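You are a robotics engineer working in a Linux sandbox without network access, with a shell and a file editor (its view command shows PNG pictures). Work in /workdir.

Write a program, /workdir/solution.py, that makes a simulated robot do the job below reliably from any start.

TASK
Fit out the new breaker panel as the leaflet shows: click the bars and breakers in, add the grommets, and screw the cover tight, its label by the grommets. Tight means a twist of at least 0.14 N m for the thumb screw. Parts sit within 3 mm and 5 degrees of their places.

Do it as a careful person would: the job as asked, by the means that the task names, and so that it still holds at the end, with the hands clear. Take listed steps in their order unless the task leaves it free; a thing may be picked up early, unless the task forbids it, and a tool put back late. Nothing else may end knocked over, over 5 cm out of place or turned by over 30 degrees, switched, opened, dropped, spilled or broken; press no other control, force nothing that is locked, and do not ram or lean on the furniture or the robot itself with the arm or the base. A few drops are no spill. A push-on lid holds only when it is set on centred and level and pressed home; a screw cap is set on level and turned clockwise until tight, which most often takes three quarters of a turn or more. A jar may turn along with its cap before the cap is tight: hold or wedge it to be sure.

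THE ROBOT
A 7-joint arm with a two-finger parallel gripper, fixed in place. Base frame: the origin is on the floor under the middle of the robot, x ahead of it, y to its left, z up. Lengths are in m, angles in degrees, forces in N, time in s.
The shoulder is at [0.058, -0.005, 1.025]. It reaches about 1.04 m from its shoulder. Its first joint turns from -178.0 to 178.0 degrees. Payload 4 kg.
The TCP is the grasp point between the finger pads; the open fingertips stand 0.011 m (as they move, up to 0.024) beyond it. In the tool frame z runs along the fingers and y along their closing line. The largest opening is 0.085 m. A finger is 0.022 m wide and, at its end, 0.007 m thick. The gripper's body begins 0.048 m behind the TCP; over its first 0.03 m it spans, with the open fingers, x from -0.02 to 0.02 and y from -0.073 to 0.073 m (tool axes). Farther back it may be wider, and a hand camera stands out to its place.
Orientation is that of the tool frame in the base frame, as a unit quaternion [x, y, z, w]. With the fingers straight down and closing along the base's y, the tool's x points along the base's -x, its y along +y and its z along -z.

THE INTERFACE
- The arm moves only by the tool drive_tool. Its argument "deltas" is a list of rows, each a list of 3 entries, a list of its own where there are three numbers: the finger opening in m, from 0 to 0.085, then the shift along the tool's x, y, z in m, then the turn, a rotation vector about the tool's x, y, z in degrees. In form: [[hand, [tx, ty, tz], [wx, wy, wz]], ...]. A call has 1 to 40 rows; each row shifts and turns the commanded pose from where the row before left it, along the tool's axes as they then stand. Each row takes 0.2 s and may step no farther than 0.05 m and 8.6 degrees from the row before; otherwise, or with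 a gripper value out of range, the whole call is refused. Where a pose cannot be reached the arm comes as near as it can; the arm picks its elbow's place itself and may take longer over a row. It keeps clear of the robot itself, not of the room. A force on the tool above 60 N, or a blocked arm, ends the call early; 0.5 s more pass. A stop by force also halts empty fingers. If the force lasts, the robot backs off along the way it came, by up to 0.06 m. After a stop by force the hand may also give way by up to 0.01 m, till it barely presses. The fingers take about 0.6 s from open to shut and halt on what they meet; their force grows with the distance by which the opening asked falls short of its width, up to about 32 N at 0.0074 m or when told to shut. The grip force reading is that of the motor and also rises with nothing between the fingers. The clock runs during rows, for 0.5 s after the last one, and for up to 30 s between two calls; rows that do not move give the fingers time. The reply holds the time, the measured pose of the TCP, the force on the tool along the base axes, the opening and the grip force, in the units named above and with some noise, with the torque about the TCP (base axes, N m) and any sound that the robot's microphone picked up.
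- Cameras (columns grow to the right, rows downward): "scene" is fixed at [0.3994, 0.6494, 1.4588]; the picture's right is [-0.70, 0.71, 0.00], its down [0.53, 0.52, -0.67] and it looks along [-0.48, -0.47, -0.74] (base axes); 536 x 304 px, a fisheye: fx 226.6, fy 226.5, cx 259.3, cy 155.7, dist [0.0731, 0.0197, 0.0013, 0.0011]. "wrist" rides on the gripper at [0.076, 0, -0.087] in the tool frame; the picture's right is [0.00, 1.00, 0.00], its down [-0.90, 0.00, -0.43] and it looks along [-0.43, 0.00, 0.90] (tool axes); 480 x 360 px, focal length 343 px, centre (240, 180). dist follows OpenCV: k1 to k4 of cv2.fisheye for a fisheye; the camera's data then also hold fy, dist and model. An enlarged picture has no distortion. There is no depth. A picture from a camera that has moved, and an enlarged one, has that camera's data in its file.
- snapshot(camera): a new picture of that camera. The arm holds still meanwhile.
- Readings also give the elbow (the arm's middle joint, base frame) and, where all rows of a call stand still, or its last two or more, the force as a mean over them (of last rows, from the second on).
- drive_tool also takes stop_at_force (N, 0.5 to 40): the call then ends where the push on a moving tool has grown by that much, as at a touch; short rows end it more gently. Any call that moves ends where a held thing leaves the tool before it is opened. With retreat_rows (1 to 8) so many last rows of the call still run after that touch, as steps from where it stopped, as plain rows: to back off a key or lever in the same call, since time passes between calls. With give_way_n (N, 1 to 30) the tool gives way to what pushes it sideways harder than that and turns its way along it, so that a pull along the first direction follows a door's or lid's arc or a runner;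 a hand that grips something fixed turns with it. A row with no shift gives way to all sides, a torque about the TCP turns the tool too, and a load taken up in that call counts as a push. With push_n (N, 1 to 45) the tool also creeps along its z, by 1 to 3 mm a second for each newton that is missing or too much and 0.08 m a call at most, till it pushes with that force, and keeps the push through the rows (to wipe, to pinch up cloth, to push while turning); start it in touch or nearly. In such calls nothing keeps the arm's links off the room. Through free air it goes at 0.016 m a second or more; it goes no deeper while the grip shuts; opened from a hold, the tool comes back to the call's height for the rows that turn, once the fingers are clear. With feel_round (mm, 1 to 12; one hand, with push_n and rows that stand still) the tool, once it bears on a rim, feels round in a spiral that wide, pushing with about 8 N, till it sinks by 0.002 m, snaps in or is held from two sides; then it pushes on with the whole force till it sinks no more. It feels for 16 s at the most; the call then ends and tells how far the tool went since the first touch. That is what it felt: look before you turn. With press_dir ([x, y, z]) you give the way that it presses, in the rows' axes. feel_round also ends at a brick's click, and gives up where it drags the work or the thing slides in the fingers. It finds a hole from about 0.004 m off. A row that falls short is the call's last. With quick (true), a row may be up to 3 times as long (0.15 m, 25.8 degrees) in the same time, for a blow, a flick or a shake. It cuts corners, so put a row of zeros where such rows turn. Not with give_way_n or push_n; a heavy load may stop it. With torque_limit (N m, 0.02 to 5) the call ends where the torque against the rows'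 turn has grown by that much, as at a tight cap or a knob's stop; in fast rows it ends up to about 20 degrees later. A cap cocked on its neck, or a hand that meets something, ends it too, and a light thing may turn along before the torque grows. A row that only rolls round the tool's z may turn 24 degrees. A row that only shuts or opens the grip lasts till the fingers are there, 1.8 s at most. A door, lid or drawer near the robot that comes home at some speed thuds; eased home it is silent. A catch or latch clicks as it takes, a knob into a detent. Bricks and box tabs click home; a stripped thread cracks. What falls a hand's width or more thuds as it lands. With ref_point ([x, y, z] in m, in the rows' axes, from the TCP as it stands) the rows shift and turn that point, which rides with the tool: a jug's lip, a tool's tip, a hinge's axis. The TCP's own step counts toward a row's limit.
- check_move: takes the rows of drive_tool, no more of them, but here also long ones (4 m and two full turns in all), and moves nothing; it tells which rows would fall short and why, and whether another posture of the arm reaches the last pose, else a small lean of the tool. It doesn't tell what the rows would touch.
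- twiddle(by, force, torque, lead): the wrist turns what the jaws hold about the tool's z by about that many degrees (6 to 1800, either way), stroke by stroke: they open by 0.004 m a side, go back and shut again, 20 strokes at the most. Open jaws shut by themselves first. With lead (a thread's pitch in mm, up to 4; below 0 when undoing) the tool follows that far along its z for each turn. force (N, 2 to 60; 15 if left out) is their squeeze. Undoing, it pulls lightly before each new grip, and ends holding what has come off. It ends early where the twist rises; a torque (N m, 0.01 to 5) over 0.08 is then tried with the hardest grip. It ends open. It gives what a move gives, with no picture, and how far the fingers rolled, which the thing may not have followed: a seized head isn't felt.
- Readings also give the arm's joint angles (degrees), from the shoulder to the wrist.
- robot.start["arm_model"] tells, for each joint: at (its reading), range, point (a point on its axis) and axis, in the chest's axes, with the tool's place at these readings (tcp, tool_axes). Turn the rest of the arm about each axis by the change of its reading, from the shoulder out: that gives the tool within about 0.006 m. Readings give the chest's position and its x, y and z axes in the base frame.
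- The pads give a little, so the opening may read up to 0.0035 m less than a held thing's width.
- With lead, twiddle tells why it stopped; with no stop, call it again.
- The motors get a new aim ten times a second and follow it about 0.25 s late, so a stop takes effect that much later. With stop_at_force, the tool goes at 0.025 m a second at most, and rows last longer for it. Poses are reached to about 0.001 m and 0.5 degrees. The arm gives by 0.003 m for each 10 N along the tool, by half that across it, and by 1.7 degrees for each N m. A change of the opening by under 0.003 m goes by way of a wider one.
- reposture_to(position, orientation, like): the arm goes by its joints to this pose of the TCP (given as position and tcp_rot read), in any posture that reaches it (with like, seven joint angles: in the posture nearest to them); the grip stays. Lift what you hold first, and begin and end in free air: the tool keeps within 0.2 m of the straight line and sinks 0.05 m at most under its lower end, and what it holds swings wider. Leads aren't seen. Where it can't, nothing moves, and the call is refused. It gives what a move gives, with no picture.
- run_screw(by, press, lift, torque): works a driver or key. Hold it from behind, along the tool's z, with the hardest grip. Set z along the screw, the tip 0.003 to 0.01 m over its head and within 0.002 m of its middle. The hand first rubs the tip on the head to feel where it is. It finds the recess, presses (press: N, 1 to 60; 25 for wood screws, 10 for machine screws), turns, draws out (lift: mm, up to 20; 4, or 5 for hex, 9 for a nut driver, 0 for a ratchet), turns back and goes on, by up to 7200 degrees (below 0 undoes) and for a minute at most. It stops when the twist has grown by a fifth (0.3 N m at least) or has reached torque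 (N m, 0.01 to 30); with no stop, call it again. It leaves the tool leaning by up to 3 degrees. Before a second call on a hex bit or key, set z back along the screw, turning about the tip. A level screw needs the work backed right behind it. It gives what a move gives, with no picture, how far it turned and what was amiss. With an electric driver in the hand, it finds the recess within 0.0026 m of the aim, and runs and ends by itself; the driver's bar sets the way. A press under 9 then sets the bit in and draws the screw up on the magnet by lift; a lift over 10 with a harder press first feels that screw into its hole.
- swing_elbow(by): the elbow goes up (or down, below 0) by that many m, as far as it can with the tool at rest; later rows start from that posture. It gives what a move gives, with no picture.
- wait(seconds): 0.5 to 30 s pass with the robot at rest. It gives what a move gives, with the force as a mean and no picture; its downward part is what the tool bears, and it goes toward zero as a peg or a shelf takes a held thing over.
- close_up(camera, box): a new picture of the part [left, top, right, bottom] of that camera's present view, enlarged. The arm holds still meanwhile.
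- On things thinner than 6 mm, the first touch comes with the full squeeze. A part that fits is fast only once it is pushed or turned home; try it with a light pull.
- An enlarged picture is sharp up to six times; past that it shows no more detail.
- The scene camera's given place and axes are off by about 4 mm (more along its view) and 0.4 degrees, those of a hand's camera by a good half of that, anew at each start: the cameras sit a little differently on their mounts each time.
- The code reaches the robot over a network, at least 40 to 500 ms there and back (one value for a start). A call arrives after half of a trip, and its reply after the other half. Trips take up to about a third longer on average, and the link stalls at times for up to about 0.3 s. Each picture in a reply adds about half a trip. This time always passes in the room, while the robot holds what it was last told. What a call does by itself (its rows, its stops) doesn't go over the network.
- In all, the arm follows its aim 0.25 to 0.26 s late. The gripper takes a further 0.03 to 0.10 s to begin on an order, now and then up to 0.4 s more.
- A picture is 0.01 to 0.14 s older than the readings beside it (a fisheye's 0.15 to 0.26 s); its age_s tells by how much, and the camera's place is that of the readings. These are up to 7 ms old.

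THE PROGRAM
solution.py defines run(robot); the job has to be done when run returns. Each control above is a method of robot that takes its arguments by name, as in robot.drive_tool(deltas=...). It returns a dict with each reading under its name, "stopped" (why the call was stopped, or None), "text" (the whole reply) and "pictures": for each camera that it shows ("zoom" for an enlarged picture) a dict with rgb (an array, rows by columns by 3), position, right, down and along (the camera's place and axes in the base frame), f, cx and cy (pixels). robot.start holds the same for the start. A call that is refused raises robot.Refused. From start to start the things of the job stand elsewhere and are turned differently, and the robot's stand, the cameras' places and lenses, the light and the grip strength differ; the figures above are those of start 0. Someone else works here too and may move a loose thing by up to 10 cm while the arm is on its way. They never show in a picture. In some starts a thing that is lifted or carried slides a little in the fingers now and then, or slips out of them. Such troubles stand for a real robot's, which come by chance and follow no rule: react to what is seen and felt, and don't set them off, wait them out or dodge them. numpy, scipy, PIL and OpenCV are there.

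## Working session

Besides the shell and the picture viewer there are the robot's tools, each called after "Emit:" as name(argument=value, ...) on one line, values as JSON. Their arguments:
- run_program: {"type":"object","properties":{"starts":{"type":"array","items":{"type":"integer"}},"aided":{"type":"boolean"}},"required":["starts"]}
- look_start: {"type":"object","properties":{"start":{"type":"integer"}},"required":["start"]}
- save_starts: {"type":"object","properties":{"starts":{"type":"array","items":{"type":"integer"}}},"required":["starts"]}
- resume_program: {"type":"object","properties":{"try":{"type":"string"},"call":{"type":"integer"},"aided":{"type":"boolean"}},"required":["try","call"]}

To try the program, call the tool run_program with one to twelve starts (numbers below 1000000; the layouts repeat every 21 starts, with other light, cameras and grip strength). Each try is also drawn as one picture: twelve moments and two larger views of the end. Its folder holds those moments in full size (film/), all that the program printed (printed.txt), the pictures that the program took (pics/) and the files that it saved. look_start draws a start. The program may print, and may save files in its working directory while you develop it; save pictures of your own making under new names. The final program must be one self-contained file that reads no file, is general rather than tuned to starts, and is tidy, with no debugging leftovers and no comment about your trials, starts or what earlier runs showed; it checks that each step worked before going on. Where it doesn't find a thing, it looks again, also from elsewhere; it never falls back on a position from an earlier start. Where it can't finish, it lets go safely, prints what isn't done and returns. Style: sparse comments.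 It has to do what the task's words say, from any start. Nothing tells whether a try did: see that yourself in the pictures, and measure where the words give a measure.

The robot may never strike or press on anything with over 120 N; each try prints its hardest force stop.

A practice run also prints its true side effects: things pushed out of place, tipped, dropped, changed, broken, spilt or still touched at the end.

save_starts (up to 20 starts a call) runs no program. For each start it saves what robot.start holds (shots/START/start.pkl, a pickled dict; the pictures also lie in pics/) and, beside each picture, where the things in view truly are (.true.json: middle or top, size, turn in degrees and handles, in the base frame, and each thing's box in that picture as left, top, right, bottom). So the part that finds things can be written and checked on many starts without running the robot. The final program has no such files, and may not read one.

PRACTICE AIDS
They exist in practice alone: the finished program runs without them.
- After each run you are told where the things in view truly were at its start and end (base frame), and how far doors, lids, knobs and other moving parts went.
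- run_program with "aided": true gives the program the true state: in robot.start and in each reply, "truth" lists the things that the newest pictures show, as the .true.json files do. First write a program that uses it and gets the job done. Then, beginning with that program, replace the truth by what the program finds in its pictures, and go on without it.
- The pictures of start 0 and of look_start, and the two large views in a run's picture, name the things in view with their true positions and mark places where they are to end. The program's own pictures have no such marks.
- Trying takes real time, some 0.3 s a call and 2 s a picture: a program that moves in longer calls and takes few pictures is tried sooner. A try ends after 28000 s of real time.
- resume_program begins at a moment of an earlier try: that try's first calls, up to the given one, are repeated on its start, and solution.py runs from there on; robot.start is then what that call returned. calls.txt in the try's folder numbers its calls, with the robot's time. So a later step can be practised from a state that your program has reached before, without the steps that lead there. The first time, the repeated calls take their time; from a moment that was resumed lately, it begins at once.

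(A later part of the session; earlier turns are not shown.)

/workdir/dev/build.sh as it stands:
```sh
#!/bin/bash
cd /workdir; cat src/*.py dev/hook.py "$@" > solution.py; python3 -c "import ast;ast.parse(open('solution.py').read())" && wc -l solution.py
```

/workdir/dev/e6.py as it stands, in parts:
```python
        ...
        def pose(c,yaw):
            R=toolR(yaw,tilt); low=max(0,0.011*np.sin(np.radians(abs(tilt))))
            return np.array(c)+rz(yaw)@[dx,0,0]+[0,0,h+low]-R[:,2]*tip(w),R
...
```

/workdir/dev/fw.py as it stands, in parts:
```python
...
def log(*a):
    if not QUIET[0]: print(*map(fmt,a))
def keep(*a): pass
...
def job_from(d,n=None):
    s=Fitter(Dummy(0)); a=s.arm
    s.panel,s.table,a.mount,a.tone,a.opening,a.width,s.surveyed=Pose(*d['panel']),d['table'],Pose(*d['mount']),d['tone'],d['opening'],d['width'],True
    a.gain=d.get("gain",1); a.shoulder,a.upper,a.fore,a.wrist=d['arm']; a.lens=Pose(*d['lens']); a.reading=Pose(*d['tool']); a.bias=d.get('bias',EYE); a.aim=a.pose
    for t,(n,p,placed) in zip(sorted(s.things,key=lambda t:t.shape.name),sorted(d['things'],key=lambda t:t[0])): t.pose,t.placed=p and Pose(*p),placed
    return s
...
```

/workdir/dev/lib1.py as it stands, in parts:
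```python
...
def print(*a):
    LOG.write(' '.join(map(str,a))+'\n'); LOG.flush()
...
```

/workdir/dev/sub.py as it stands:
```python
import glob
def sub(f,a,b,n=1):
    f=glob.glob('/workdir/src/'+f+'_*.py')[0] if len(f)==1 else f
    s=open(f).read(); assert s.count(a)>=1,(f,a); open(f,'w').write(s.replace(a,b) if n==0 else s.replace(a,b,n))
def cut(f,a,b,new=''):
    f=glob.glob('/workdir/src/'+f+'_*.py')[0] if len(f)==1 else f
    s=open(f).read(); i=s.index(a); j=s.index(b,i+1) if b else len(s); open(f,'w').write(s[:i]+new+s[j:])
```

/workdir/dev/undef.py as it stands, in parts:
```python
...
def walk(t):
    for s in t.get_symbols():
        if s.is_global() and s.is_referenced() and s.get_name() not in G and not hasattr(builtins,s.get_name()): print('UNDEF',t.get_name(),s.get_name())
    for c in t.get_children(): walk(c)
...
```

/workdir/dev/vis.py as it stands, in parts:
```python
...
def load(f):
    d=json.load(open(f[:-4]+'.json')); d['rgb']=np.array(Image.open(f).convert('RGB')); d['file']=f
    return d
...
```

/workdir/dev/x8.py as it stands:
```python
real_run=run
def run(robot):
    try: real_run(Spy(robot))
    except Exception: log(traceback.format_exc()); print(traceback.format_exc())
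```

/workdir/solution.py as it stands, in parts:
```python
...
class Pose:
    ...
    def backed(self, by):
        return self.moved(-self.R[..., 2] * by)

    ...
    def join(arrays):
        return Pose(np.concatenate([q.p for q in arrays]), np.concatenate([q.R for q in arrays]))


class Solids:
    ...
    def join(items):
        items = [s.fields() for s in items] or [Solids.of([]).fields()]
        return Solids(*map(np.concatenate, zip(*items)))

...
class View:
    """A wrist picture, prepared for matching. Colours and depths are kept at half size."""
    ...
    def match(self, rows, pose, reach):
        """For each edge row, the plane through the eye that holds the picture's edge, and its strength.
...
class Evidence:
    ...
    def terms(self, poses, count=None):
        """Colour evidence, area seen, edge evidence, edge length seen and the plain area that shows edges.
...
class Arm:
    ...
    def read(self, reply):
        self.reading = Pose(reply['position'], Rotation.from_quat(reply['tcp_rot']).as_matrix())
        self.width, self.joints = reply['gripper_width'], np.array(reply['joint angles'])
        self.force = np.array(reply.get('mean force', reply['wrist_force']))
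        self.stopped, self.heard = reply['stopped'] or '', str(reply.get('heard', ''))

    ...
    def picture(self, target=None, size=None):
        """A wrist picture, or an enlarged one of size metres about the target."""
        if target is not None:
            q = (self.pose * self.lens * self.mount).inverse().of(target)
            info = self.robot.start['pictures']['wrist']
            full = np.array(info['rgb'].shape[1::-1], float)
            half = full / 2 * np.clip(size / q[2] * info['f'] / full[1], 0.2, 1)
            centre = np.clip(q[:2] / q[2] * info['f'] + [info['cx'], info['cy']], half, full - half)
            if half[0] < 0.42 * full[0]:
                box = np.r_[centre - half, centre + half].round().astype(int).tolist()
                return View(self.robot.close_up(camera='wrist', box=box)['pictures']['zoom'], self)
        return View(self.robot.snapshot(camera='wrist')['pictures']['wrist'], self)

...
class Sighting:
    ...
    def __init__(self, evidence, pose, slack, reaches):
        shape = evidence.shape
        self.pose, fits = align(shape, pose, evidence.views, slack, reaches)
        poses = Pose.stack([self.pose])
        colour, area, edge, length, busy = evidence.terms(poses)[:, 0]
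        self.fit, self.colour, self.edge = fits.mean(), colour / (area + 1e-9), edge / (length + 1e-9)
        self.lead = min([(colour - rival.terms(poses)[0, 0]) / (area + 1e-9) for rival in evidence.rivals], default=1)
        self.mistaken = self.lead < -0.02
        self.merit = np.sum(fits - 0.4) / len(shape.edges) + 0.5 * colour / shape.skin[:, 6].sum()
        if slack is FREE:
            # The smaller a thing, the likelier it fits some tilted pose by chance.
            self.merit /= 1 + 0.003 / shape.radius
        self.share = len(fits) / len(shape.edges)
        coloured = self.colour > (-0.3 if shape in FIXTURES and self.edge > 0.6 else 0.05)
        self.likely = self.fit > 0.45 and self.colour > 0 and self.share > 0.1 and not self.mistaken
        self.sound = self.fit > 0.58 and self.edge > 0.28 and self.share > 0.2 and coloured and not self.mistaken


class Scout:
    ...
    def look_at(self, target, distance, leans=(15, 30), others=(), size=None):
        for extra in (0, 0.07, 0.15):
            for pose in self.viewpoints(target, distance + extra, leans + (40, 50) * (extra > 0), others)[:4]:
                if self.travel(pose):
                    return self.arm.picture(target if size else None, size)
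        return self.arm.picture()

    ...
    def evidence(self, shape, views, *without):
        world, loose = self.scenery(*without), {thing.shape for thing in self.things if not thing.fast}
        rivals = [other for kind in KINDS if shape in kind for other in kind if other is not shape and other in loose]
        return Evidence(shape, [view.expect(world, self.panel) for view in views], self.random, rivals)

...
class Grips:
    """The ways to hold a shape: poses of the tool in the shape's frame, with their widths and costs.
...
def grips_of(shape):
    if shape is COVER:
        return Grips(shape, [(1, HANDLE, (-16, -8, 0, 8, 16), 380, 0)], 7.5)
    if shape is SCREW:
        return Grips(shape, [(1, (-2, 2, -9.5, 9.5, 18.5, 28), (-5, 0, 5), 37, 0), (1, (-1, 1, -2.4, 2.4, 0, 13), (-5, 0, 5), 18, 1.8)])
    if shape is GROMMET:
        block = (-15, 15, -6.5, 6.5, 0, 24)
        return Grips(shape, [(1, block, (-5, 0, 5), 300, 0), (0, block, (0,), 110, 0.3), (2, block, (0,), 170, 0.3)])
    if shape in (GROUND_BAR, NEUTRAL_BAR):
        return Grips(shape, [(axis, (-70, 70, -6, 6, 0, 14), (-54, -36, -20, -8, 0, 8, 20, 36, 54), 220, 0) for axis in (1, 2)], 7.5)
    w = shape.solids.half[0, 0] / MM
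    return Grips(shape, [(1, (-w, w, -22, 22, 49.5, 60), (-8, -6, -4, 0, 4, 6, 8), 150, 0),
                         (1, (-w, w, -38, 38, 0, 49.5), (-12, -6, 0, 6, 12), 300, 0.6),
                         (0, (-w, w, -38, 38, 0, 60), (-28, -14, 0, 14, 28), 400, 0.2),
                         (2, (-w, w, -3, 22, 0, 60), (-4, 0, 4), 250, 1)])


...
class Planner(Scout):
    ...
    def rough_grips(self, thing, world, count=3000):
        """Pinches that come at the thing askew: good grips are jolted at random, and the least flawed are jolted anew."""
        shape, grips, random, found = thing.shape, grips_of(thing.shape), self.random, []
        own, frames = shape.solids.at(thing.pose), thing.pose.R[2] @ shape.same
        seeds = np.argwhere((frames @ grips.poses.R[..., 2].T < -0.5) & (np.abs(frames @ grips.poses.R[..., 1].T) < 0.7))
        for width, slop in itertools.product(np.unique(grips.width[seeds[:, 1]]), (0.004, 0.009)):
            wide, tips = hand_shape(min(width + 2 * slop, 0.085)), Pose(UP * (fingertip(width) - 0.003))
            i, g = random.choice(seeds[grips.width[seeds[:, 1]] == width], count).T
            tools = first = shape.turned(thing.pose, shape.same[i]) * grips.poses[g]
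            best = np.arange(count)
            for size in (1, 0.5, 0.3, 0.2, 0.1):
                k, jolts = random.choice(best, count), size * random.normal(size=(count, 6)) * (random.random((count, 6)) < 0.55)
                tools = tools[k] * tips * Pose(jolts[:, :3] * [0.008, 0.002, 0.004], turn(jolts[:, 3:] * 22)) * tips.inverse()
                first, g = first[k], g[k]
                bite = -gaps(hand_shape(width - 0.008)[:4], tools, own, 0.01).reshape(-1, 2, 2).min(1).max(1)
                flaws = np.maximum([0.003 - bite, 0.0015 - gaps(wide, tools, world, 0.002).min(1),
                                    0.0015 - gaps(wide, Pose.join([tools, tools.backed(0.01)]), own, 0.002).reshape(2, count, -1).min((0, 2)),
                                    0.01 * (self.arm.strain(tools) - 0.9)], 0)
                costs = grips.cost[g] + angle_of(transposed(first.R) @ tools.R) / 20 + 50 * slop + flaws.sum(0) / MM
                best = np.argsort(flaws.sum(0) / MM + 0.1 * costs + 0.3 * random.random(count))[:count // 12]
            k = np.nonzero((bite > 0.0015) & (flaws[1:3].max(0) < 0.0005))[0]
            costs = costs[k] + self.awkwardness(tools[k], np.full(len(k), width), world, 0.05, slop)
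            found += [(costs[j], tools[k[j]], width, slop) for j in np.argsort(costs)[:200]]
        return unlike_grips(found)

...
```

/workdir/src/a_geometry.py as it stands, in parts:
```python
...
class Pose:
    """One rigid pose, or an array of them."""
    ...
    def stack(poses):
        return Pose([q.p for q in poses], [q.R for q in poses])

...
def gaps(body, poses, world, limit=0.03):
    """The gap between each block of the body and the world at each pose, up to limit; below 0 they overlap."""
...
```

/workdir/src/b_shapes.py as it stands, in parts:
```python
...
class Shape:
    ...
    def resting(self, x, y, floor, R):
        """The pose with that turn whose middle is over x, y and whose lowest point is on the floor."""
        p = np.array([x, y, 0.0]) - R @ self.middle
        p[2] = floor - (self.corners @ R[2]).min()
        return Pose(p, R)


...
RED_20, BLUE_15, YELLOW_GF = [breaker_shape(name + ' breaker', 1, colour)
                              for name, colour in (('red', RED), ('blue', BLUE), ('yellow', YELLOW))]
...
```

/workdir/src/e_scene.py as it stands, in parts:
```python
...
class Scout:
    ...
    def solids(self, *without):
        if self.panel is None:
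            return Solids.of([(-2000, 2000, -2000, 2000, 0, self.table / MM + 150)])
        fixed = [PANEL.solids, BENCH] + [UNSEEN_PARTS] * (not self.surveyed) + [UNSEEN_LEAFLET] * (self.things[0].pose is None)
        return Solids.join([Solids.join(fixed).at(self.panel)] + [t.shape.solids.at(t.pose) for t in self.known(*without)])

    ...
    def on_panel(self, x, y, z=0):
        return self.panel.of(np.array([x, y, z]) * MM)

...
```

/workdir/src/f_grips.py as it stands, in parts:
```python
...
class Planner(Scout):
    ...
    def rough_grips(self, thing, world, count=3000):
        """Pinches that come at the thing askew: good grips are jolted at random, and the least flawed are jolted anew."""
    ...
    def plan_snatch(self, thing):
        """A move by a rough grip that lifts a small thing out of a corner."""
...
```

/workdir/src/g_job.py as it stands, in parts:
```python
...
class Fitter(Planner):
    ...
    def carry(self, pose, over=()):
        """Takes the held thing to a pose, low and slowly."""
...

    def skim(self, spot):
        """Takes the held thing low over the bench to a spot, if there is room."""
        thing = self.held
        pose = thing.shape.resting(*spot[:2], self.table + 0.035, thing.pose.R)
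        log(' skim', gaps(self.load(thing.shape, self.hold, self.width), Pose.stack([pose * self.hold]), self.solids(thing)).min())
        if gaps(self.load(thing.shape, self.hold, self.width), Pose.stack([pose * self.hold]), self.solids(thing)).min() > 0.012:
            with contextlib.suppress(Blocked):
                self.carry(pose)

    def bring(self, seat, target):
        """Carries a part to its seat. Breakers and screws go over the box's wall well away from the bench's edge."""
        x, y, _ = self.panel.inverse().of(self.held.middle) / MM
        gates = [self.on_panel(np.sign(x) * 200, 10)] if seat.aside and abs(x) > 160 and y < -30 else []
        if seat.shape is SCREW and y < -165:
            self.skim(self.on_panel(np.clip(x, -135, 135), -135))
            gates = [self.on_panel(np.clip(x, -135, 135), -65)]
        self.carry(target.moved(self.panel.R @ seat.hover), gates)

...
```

```bash
cd /workdir/dev; python3 - <<'E'
from sub import *
cut('g', '''    def skim(self, spot):''', '''    def bring(self''', '''    def skim(self, spots):
        """Takes the held thing low over the bench to the first of the spots that has room, if any."""
        thing = self.held
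        poses = Pose.stack([thing.shape.resting(*spot[:2], self.table + 0.035, thing.pose.R) for spot in spots])
        free = gaps(self.load(thing.shape, self.hold, self.width), poses * self.hold, self.solids(thing)).min(1) > 0.019
        log(' skim', free.tolist())
        if free.any():
            with contextlib.suppress(Blocked):
                self.carry(poses[free.argmax()])

''')
sub('g', "self.skim(self.on_panel(np.clip(x, -135, 135), -135))", "self.skim([self.on_panel(np.clip(x, -135, 135), front) for front in (-130, -140, -150)])")
sub('g', "y < -165:", "y < -170:")
E
cd ..; dev/build.sh dev/x8.py; OMP_NUM_THREADS=1 timeout 560 python3 -u dev/t92.py
```

```text
2270 solution.py
222 [36, -234, -1] [[[36, -234, 40], [36, -199, 40], '..', 40, [36, -130, 35]], [[36, -130, 89], [35, -78, 93], '..', 93, [-147, -82, 81]]]
222 [117, -206, 2] [[[117, -206, 38], [117, -192, 39], '..', 39, [117, -150, 35]], [[117, -150, 60], [117, -133, 79], '..', 108, [147, 82, 81]]]
222 [71, -204, 2] [[[71, -204, 38], [71, -188, 39], '..', 39, [71, -140, 35]], [[71, -140, 74], [70, -124, 93], '..', 93, [147, -82, 81]]]
222 [95, -258, -1] [[[95, -258, 40], [95, -222, 40], '..', 40, [95, -150, 35]], [[95, -150, 74], [95, -134, 86], '..', 108, [-147, 82, 81]]]
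225 [-59, -224, 0] [[[-59, -224, 21], [-59, -150, 35]], [[-59, -150, 67], [-60, -133, 93], '..', 93, [-147, -82, 81]]]
225 [111, -186, -1] [[[111, -186, 34], [112, -134, 85], '..', 103, [147, 82, 81]]]
225 [163, -206, 1] [[[163, -206, 38], [156, -189, 39], '..', 39, [135, -140, 35]], [[135, -140, 75], [135, -121, 88], '..', 94, [147, -82, 81]]]
225 [164, -205, 2] [[[164, -205, 38], [157, -189, 40], '..', 40, [135, -140, 35]], [[135, -140, 75], [135, -121, 88], '..', 94, [147, -82, 81]]]
226 [-19, -217, 0] [[[-19, -217, 22], [-19, -150, 35]], [[-19, -150, 74], [-18, -134, 86], '..', 93, [-147, -82, 81]]]
226 [154, -183, -1] [[[154, -183, 34], [135, -140, 35]], [[135, -140, 66], [136, -120, 86], '..', 94, [147, 82, 81]]]
226 [150, -222, 1] [[[150, -222, 36], [147, -206, 36], '..', 36, [135, -140, 35]], [[135, -140, 74], [134, -124, 93], '..', 93, [147, -82, 81]]]
226 [75, -239, -1] [[[75, -239, 40], [75, -206, 40], '..', 40, [75, -140, 35]], [[75, -140, 75], [75, -121, 88], '..', 108, [-147, 82, 81]]]
227 [17, -180, -1] [[[17, -180, 34], [17, -140, 35]], [[17, -140, 75], [17, -122, 88], '..', 94, [-147, -82, 81]]]
227 [205, -154, -1] [[[205, -154, 20], [200, -136, 60], '..', 93, [147, 82, 81]]]
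227 staged
227 [-89, -171, 9] [[[-89, -171, 37], [-90, -138, 84], '..', 109, [147, 82, 81]]]
228 [-41, -220, 0] [[[-41, -220, 22], [-41, -150, 35]], [[-41, -150, 74], [-40, -117, 91], '..', 94, [-147, -82, 81]]]
228 [140, -226, -1] [[[140, -226, 40], [138, -194, 40], '..', 40, [135, -130, 35]], [[135, -130, 89], [137, -93, 94], '..', 94, [147, 82, 81]]]
228 [93, -223, 1] [[[93, -223, 36], [93, -206, 36], '..', 36, [93, -140, 35]], [[93, -140, 75], [93, -122, 88], '..', 94, [147, -82, 81]]]
228 [36, -231, -1] [[[36, -231, 40], [36, -197, 40], '..', 40, [36, -130, 35]], [[36, -130, 89], [35, -60, 100], '..', 108, [-147, 82, 81]]]
229 [26, -206, 3] [[[26, -206, 39], [26, -189, 40], '..', 40, [26, -140, 35]], [[26, -140, 74], [25, -125, 93], '..', 94, [-147, -82, 81]]]
229 [221, -96, 0] [[[221, -96, 29], [187, -15, 93], '..', 94, [147, 82, 81]]]
229 [117, -205, 2] [[[117, -205, 38], [117, -189, 39], '..', 39, [117, -140, 35]], [[117, -140, 75], [117, -121, 88], '..', 94, [147, -82, 81]]]
229 [72, -205, 3] [[[72, -205, 39], [72, -189, 40], '..', 40, [72, -140, 35]], [[72, -140, 74], [72, -124, 93], '..', 108, [-147, 82, 81]]]
230 [26, -182, -1] [[[26, -182, 34], [26, -140, 35]], [[26, -140, 75], [26, -124, 88], '..', 94, [-147, -82, 81]]]
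230 [133, -161, -1] [[[133, -161, 27], [134, -142, 75], '..', 94, [147, 82, 81]]]
230 [118, -204, 2] [[[118, -204, 37], [118, -189, 37], '..', 37, [118, -130, 35]], [[118, -130, 89], [116, -78, 93], '..', 94, [147, -82, 81]]]
230 [119, -203, 2] [[[119, -203, 38], [119, -187, 39], '..', 39, [119, -140, 35]], [[119, -140, 75], [119, -122, 88], '..', 94, [147, -82, 81]]]
231 [-44, -142, 0] [[[-44, -142, 73], [-69, -127, 86], '..', 93, [-147, -82, 81]]]
231 [72, -185, -1] [[[72, -185, 39], [72, -155, 39], [72, -140, 35]], [[72, -140, 74], [72, -123, 93], '..', 108, [147, 82, 81]]]
231 [188, -194, -1] [[[188, -194, 36], [175, -183, 38], '..', 38, [135, -150, 35]], [[135, -150, 60], [135, -133, 93], '..', 93, [147, -82, 81]]]
231 [75, -225, 0] [[[75, -225, 35], [75, -208, 35], '..', 35, [75, -140, 35]], [[75, -140, 75], [75, -121, 88], '..', 108, [-147, 82, 81]]]
232 [25, -205, 2] [[[25, -205, 38], [25, -189, 39], '..', 39, [25, -140, 35]], [[25, -140, 74], [25, -124, 93], '..', 94, [-147, -82, 81]]]
232 [100, -156, 0] [[[100, -156, 55], [104, -138, 75], '..', 106, [147, 82, 81]]]
232 [164, -207, 1] [[[164, -207, 36], [158, -193, 36], '..', 36, [135, -140, 35]], [[135, -140, 75], [135, -121, 88], '..', 94, [147, -82, 81]]]
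232 [72, -206, 2] [[[72, -206, 38], [72, -189, 39], '..', 39, [72, -140, 35]], [[72, -140, 75], [72, -123, 88], '..', 108, [-147, 82, 81]]]
233 [16, -230, -1] [[[16, -230, 34], [16, -194, 34], [16, -140, 35]], [[16, -140, 74], [16, -124, 93], '..', 94, [-147, -82, 81]]]
233 [116, -183, -1] [[[116, -183, 34], [116, -140, 35]], [[116, -140, 75], [116, -121, 88], '..', 109, [147, 82, 81]]]
233 [69, -240, -1] [[[69, -240, 40], [69, -207, 40], '..', 40, [69, -140, 35]], [[69, -140, 75], [69, -121, 88], '..', 94, [147, -82, 81]]]
233 [177, -256, -1] [[[177, -256, 38], [143, -118, 110], '..', 110, [-147, 82, 81]]]
234 [73, -167, 0] [[[73, -167, 35], [-46, -121, 92], '..', 92, [-147, -82, 81]]]
234 [165, -203, 1] [[[165, -203, 38], [158, -187, 39], '..', 39, [135, -140, 35]], [[135, -140, 74], [136, -124, 93], '..', 93, [147, 82, 81]]]
234 [165, -205, 3] [[[165, -205, 39], [157, -189, 40], '..', 40, [135, -140, 35]], [[135, -140, 74], [135, -124, 93], '..', 93, [147, 82, 81]]]
234 [165, -206, 3] [[[165, -206, 39], [158, -189, 40], '..', 40, [135, -140, 35]], [[135, -140, 60], [135, -124, 93], '..', 93, [147, 82, 81]]]
235 [25, -206, 1] [[[25, -206, 38], [25, -192, 39], '..', 39, [25, -150, 35]], [[25, -150, 74], [24, -134, 86], '..', 94, [-147, -82, 81]]]
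235 [163, -205, 2] [[[163, -205, 38], [156, -189, 39], '..', 39, [135, -140, 35]], [[135, -140, 74], [136, -124, 93], '..', 93, [147, 82, 81]]]
235 [163, -205, 2] [[[163, -205, 38], [156, -192, 39], '..', 39, [135, -150, 35]], [[135, -150, 60], [135, -133, 93], '..', 93, [147, 82, 81]]]
235 [72, -206, 2] [[[72, -206, 38], [72, -192, 39], '..', 39, [72, -150, 35]], [[72, -150, 74], [73, -134, 86], '..', 93, [147, -82, 81]]]
```

```bash
cd /workdir; cat > dev/final.py <<'E'
import glob, re, ast, collections
src=''.join(open(f).read().rstrip('\n')+'\n\n\n' for f in sorted(glob.glob('/workdir/src/*.py')))
lines=[l for l in src.split('\n') if not re.match(r'\s*(log|keep|note)\(',l)]
text='\n'.join(lines).rstrip('\n')+'\n'
tree=ast.parse(text); open('/workdir/solution.py','w').write(text)
print(text.count('\n'),'lines; longest',sorted([(len(l),i+1) for i,l in enumerate(lines)])[-8:])
for f in ast.walk(tree):
    if isinstance(f,ast.FunctionDef):
        st={n.id for n in ast.walk(f) if isinstance(n,ast.Name) and isinstance(n.ctx,ast.Store)}|{a.arg for a in f.args.args+f.args.kwonlyargs}
        ld={n.id for n in ast.walk(f) if isinstance(n,ast.Name) and isinstance(n.ctx,ast.Load)}
        if st-ld-{'_','self'}: print('unused local',f.name,st-ld-{'_','self'})
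loads=collections.Counter([n.id for n in ast.walk(tree) if isinstance(n,ast.Name) and isinstance(n.ctx,ast.Load)]+[n.attr for n in ast.walk(tree) if isinstance(n,ast.Attribute) and isinstance(n.ctx,ast.Load)])
defs={n.name for n in ast.walk(tree) if isinstance(n,(ast.FunctionDef,ast.ClassDef))}|{n.attr for n in ast.walk(tree) if isinstance(n,ast.Attribute) and isinstance(n.ctx,ast.Store)}|{n.id for s in tree.body if isinstance(s,ast.Assign) for n in ast.walk(s) if isinstance(n,ast.Name) and isinstance(n.ctx,ast.Store)}
print('never read',sorted(d for d in defs if not loads[d] and not d.startswith('_')))
calls=collections.defaultdict(list)
for n in ast.walk(tree):
    if isinstance(n,ast.Call): calls[getattr(n.func,'attr',getattr(n.func,'id',''))].append(n)
for c in [tree]+[n for n in tree.body if isinstance(n,ast.ClassDef)]:
    for f in c.body:
        if isinstance(f,ast.FunctionDef):
            names=[a.arg for a in f.args.args if a.arg!='self']; cs=calls[c.name if f.name=='__init__' else f.name]
            for i,a in enumerate(names):
                if i>=len(names)-len(f.args.defaults) and not any(len(k.args)>i or any(w.arg in (a,None) for w in k.keywords) or any(isinstance(x,ast.Starred) for x in k.args) for k in cs): print('default never overridden',f.name,a)
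print('comments:',[l.strip() for l in lines if '#' in l])
E
python3 dev/final.py; python3 dev/undef.py; grep -n "size" solution.py | grep -n "picture\|look_at"; grep -n "close_up\|print(\|open(" solution.py
```

```text
2202 lines; longest [(130, 1075), (130, 1233), (130, 1762), (131, 204), (132, 1652), (133, 1439), (136, 1434), (142, 1614)]
unused local __init__ {'busy'}
never read ['run']
default never overridden look_at size
default never overridden rough_grips count
default never overridden touches count
comments: ['# ---------------------------------------------------------------- geometry', '# ---------------------------------------------------------------- shapes (mm)', '# ---------------------------------------------------------------- pictures', '# Colour, share, then mean and spread of log red/green, log blue/green and log brightness, all relative to the table.', '# ---------------------------------------------------------------- arm', '# ---------------------------------------------------------------- looking round', '# The smaller a thing, the likelier it fits some tilted pose by chance.', '# ---------------------------------------------------------------- grips', '# ---------------------------------------------------------------- handling']
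UNUSED ['run']
1:460:    """A wrist picture, prepared for matching. Colours and depths are kept at half size."""
19:931:    def picture(self, target=None, size=None):
20:932:        """A wrist picture, or an enlarged one of size metres about the target."""
22:1130:    def look_at(self, target, distance, leans=(15, 30), others=(), size=None):
23:1134:                    return self.arm.picture(target if size else None, size)
941:                return View(self.robot.close_up(camera='wrist', box=box)['pictures']['zoom'], self)
2200:            print(f'Stopped: {trouble}.')
2202:    print('Not done: ' + ', '.join(undone) + '.' if undone else 'The panel is fitted out and its cover is tight.')
```

```bash
cd /workdir/dev; python3 - <<'E'
from sub import *
cut('d', '''    def picture(self, target=None, size=None):''', '''        return View(self.robot.snapshot''', '''    def picture(self):
''')
sub('e', "leans=(15, 30), others=(), size=None):", "leans=(15, 30), others=()):")
sub('e', "return self.arm.picture(target if size else None, size)", "return self.arm.picture()")
sub('e', "colour, area, edge, length, busy = evidence.terms(poses)[:, 0]", "colour, area, edge, length = evidence.terms(poses)[:4, 0]")
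sub('f', '''        return Grips(shape, [(1, (-2, 2, -9.5, 9.5, 18.5, 28), (-5, 0, 5), 37, 0), (1, (-1, 1, -2.4, 2.4, 0, 13), (-5, 0, 5), 18, 1.8)])''',
'''        head, thread = (-2, 2, -9.5, 9.5, 18.5, 28), (-1, 1, -2.4, 2.4, 0, 13)
        return Grips(shape, [(1, head, (-5, 0, 5), 37, 0), (1, thread, (-5, 0, 5), 18, 1.8)])''')
sub('f', '''        return Grips(shape, [(axis, (-70, 70, -6, 6, 0, 14), (-54, -36, -20, -8, 0, 8, 20, 36, 54), 220, 0) for axis in (1, 2)], 7.5)''',
'''        offsets = (-54, -36, -20, -8, 0, 8, 20, 36, 54)
        return Grips(shape, [(axis, (-70, 70, -6, 6, 0, 14), offsets, 220, 0) for axis in (1, 2)], 7.5)''')
sub('f', '''                flaws = np.maximum([0.003 - bite, 0.0015 - gaps(wide, tools, world, 0.002).min(1),
                                    0.0015 - gaps(wide, Pose.join([tools, tools.backed(0.01)]), own, 0.002).reshape(2, count, -1).min((0, 2)),
''', '''                play = gaps(wide, Pose.join([tools, tools.backed(0.01)]), own, 0.002).reshape(2, count, -1).min((0, 2))
                flaws = np.maximum([0.003 - bite, 0.0015 - gaps(wide, tools, world, 0.002).min(1), 0.0015 - play,
''')
E
cd ..; python3 dev/final.py; python3 dev/undef.py; sed -n '/def tighten/,$p' solution.py; cp -r src my/src_028; mkdir -p /tmp/chk && cd /tmp/chk && cp /workdir/solution.py . && time python3 -c "
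import solution as s
for sh in (s.SCREW,s.GROUND_BAR,s.COVER,s.GROMMET,s.MAIN): print(sh.name,len(s.grips_of(sh).poses))"
```

```text
2194 lines; longest [(129, 1601), (130, 348), (130, 952), (130, 1065), (130, 1223), (130, 1754), (131, 204), (132, 1644)]
never read ['run']
default never overridden rough_grips count
default never overridden touches count
comments: ['# ---------------------------------------------------------------- geometry', '# ---------------------------------------------------------------- shapes (mm)', '# ---------------------------------------------------------------- pictures', '# Colour, share, then mean and spread of log red/green, log blue/green and log brightness, all relative to the table.', '# ---------------------------------------------------------------- arm', '# ---------------------------------------------------------------- looking round', '# The smaller a thing, the likelier it fits some tilted pose by chance.', '# ---------------------------------------------------------------- grips', '# ---------------------------------------------------------------- handling']
UNUSED ['run']
    def tighten(self, seat):
        """Runs the screw down stroke by stroke till, freshly gripped, it withstands the twist that counts as tight."""
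        arm, crank, turned = self.arm, self.take_crank(seat), 0
        opening, needed = arm.opening, 360 * THREAD / LEAD
        while turned < 2 * needed:
            arm.grip(0)
            if abs(arm.width - HEAD) > 0.004:
                break
            tight = turned > 0.75 * needed and crank.twist(20, 4, TIGHT)
            crank.twist(*(30, 6) if tight else (360, crank.pace), HARD)
            if tight:
                seat.thing.pose, seat.thing.fast = crank.seated, True
                break
            turned += max(crank.begin - crank.angle, 40)
            arm.grip(opening)
            crank.go_back()
        self.let_go(opening)

    def fit_out(self):
        self.survey()
        for count, seat in enumerate(self.seats, 1):
            if seat.shape is COVER:
                self.review(self.look_twice(self.on_panel(0, -60, 60), 0.3), self.panel.p, 0.2)
            for earlier in self.seats[:count]:
                if not earlier.filled:
                    self.install(earlier)
                if seat.shape is SCREW and earlier.shape is GROMMET:
                    earlier.thing.fast = True
        for attempt, seat in itertools.product(range(3), self.seats[-len(HOLES):]):
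            if attempt and not seat.thing.fast:
                seat.thing.lose()
                self.install(seat)
            if not seat.thing.fast:
                self.tighten(seat)

    def stand_clear(self):
        """Leaves the hand empty, open and above the work."""
        if self.held:
            self.put_aside()
        if self.panel is not None and self.travel(self.overview(0)):
            self.arm.grip(0.085)

    def undone(self):
        missing = [f'{seat.shape.name} not fitted' for seat in self.seats if not seat.filled]
        return missing + ['thumb screw not known to be tight' for seat in self.seats[-len(HOLES):]
                          if seat.filled and not seat.thing.fast]


def run(robot):
    fitter = Fitter(robot)
    for step in (fitter.fit_out, fitter.stand_clear):
        try:
            step()
        except (Failure, Mishap, robot.Refused) as trouble:
            print(f'Stopped: {trouble}.')
    undone = fitter.undone()
    print('Not done: ' + ', '.join(undone) + '.' if undone else 'The panel is fitted out and its cover is tight.')
thumb screw 978
ground bar 13472
cover 1152
grommet 2172
main breaker 5580
real	0m3.201s
user	0m3.284s
sys	0m0.100s
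```

```bash
cd /workdir; cat > dev/t93.py <<'E'
exec(open('/workdir/dev/fw.py').read())
r='/workdir/runs/027_start226'; ks=[]; f=open(r+'/keep.pkl','rb')
while True:
    try: ks.append(pickle.load(f))
    except EOFError: break
d=[k for k in ks if k['call']==232][0]; s=job_from(d)
th=min([t for t in s.things if t.shape is RED_20],key=lambda t:np.linalg.norm(t.pose.p-d['pose'][0]))
print([(round(g[0],2),g[2],g[3]) for g in s.rough_grips(th,s.solids(th))]); print(s.plan_snatch(th))
E
OMP_NUM_THREADS=1 timeout 300 python3 -u dev/t93.py
```

```text
[(np.float64(0.27), np.float64(0.044), 0.004), (np.float64(0.33), np.float64(0.044), 0.004), (np.float64(0.83), np.float64(0.076), 0.004), (np.float64(0.95), np.float64(0.076), 0.004), (np.float64(1.6), np.float64(0.06), 0.004)]
snatch red breaker [-471.4 22.3 19.5] 0.044 0.004 [0.013 0.019 -1.000] [0.039 -0.999 -0.019]
<__main__.Move object at 0x7f6a68529fd0>
```

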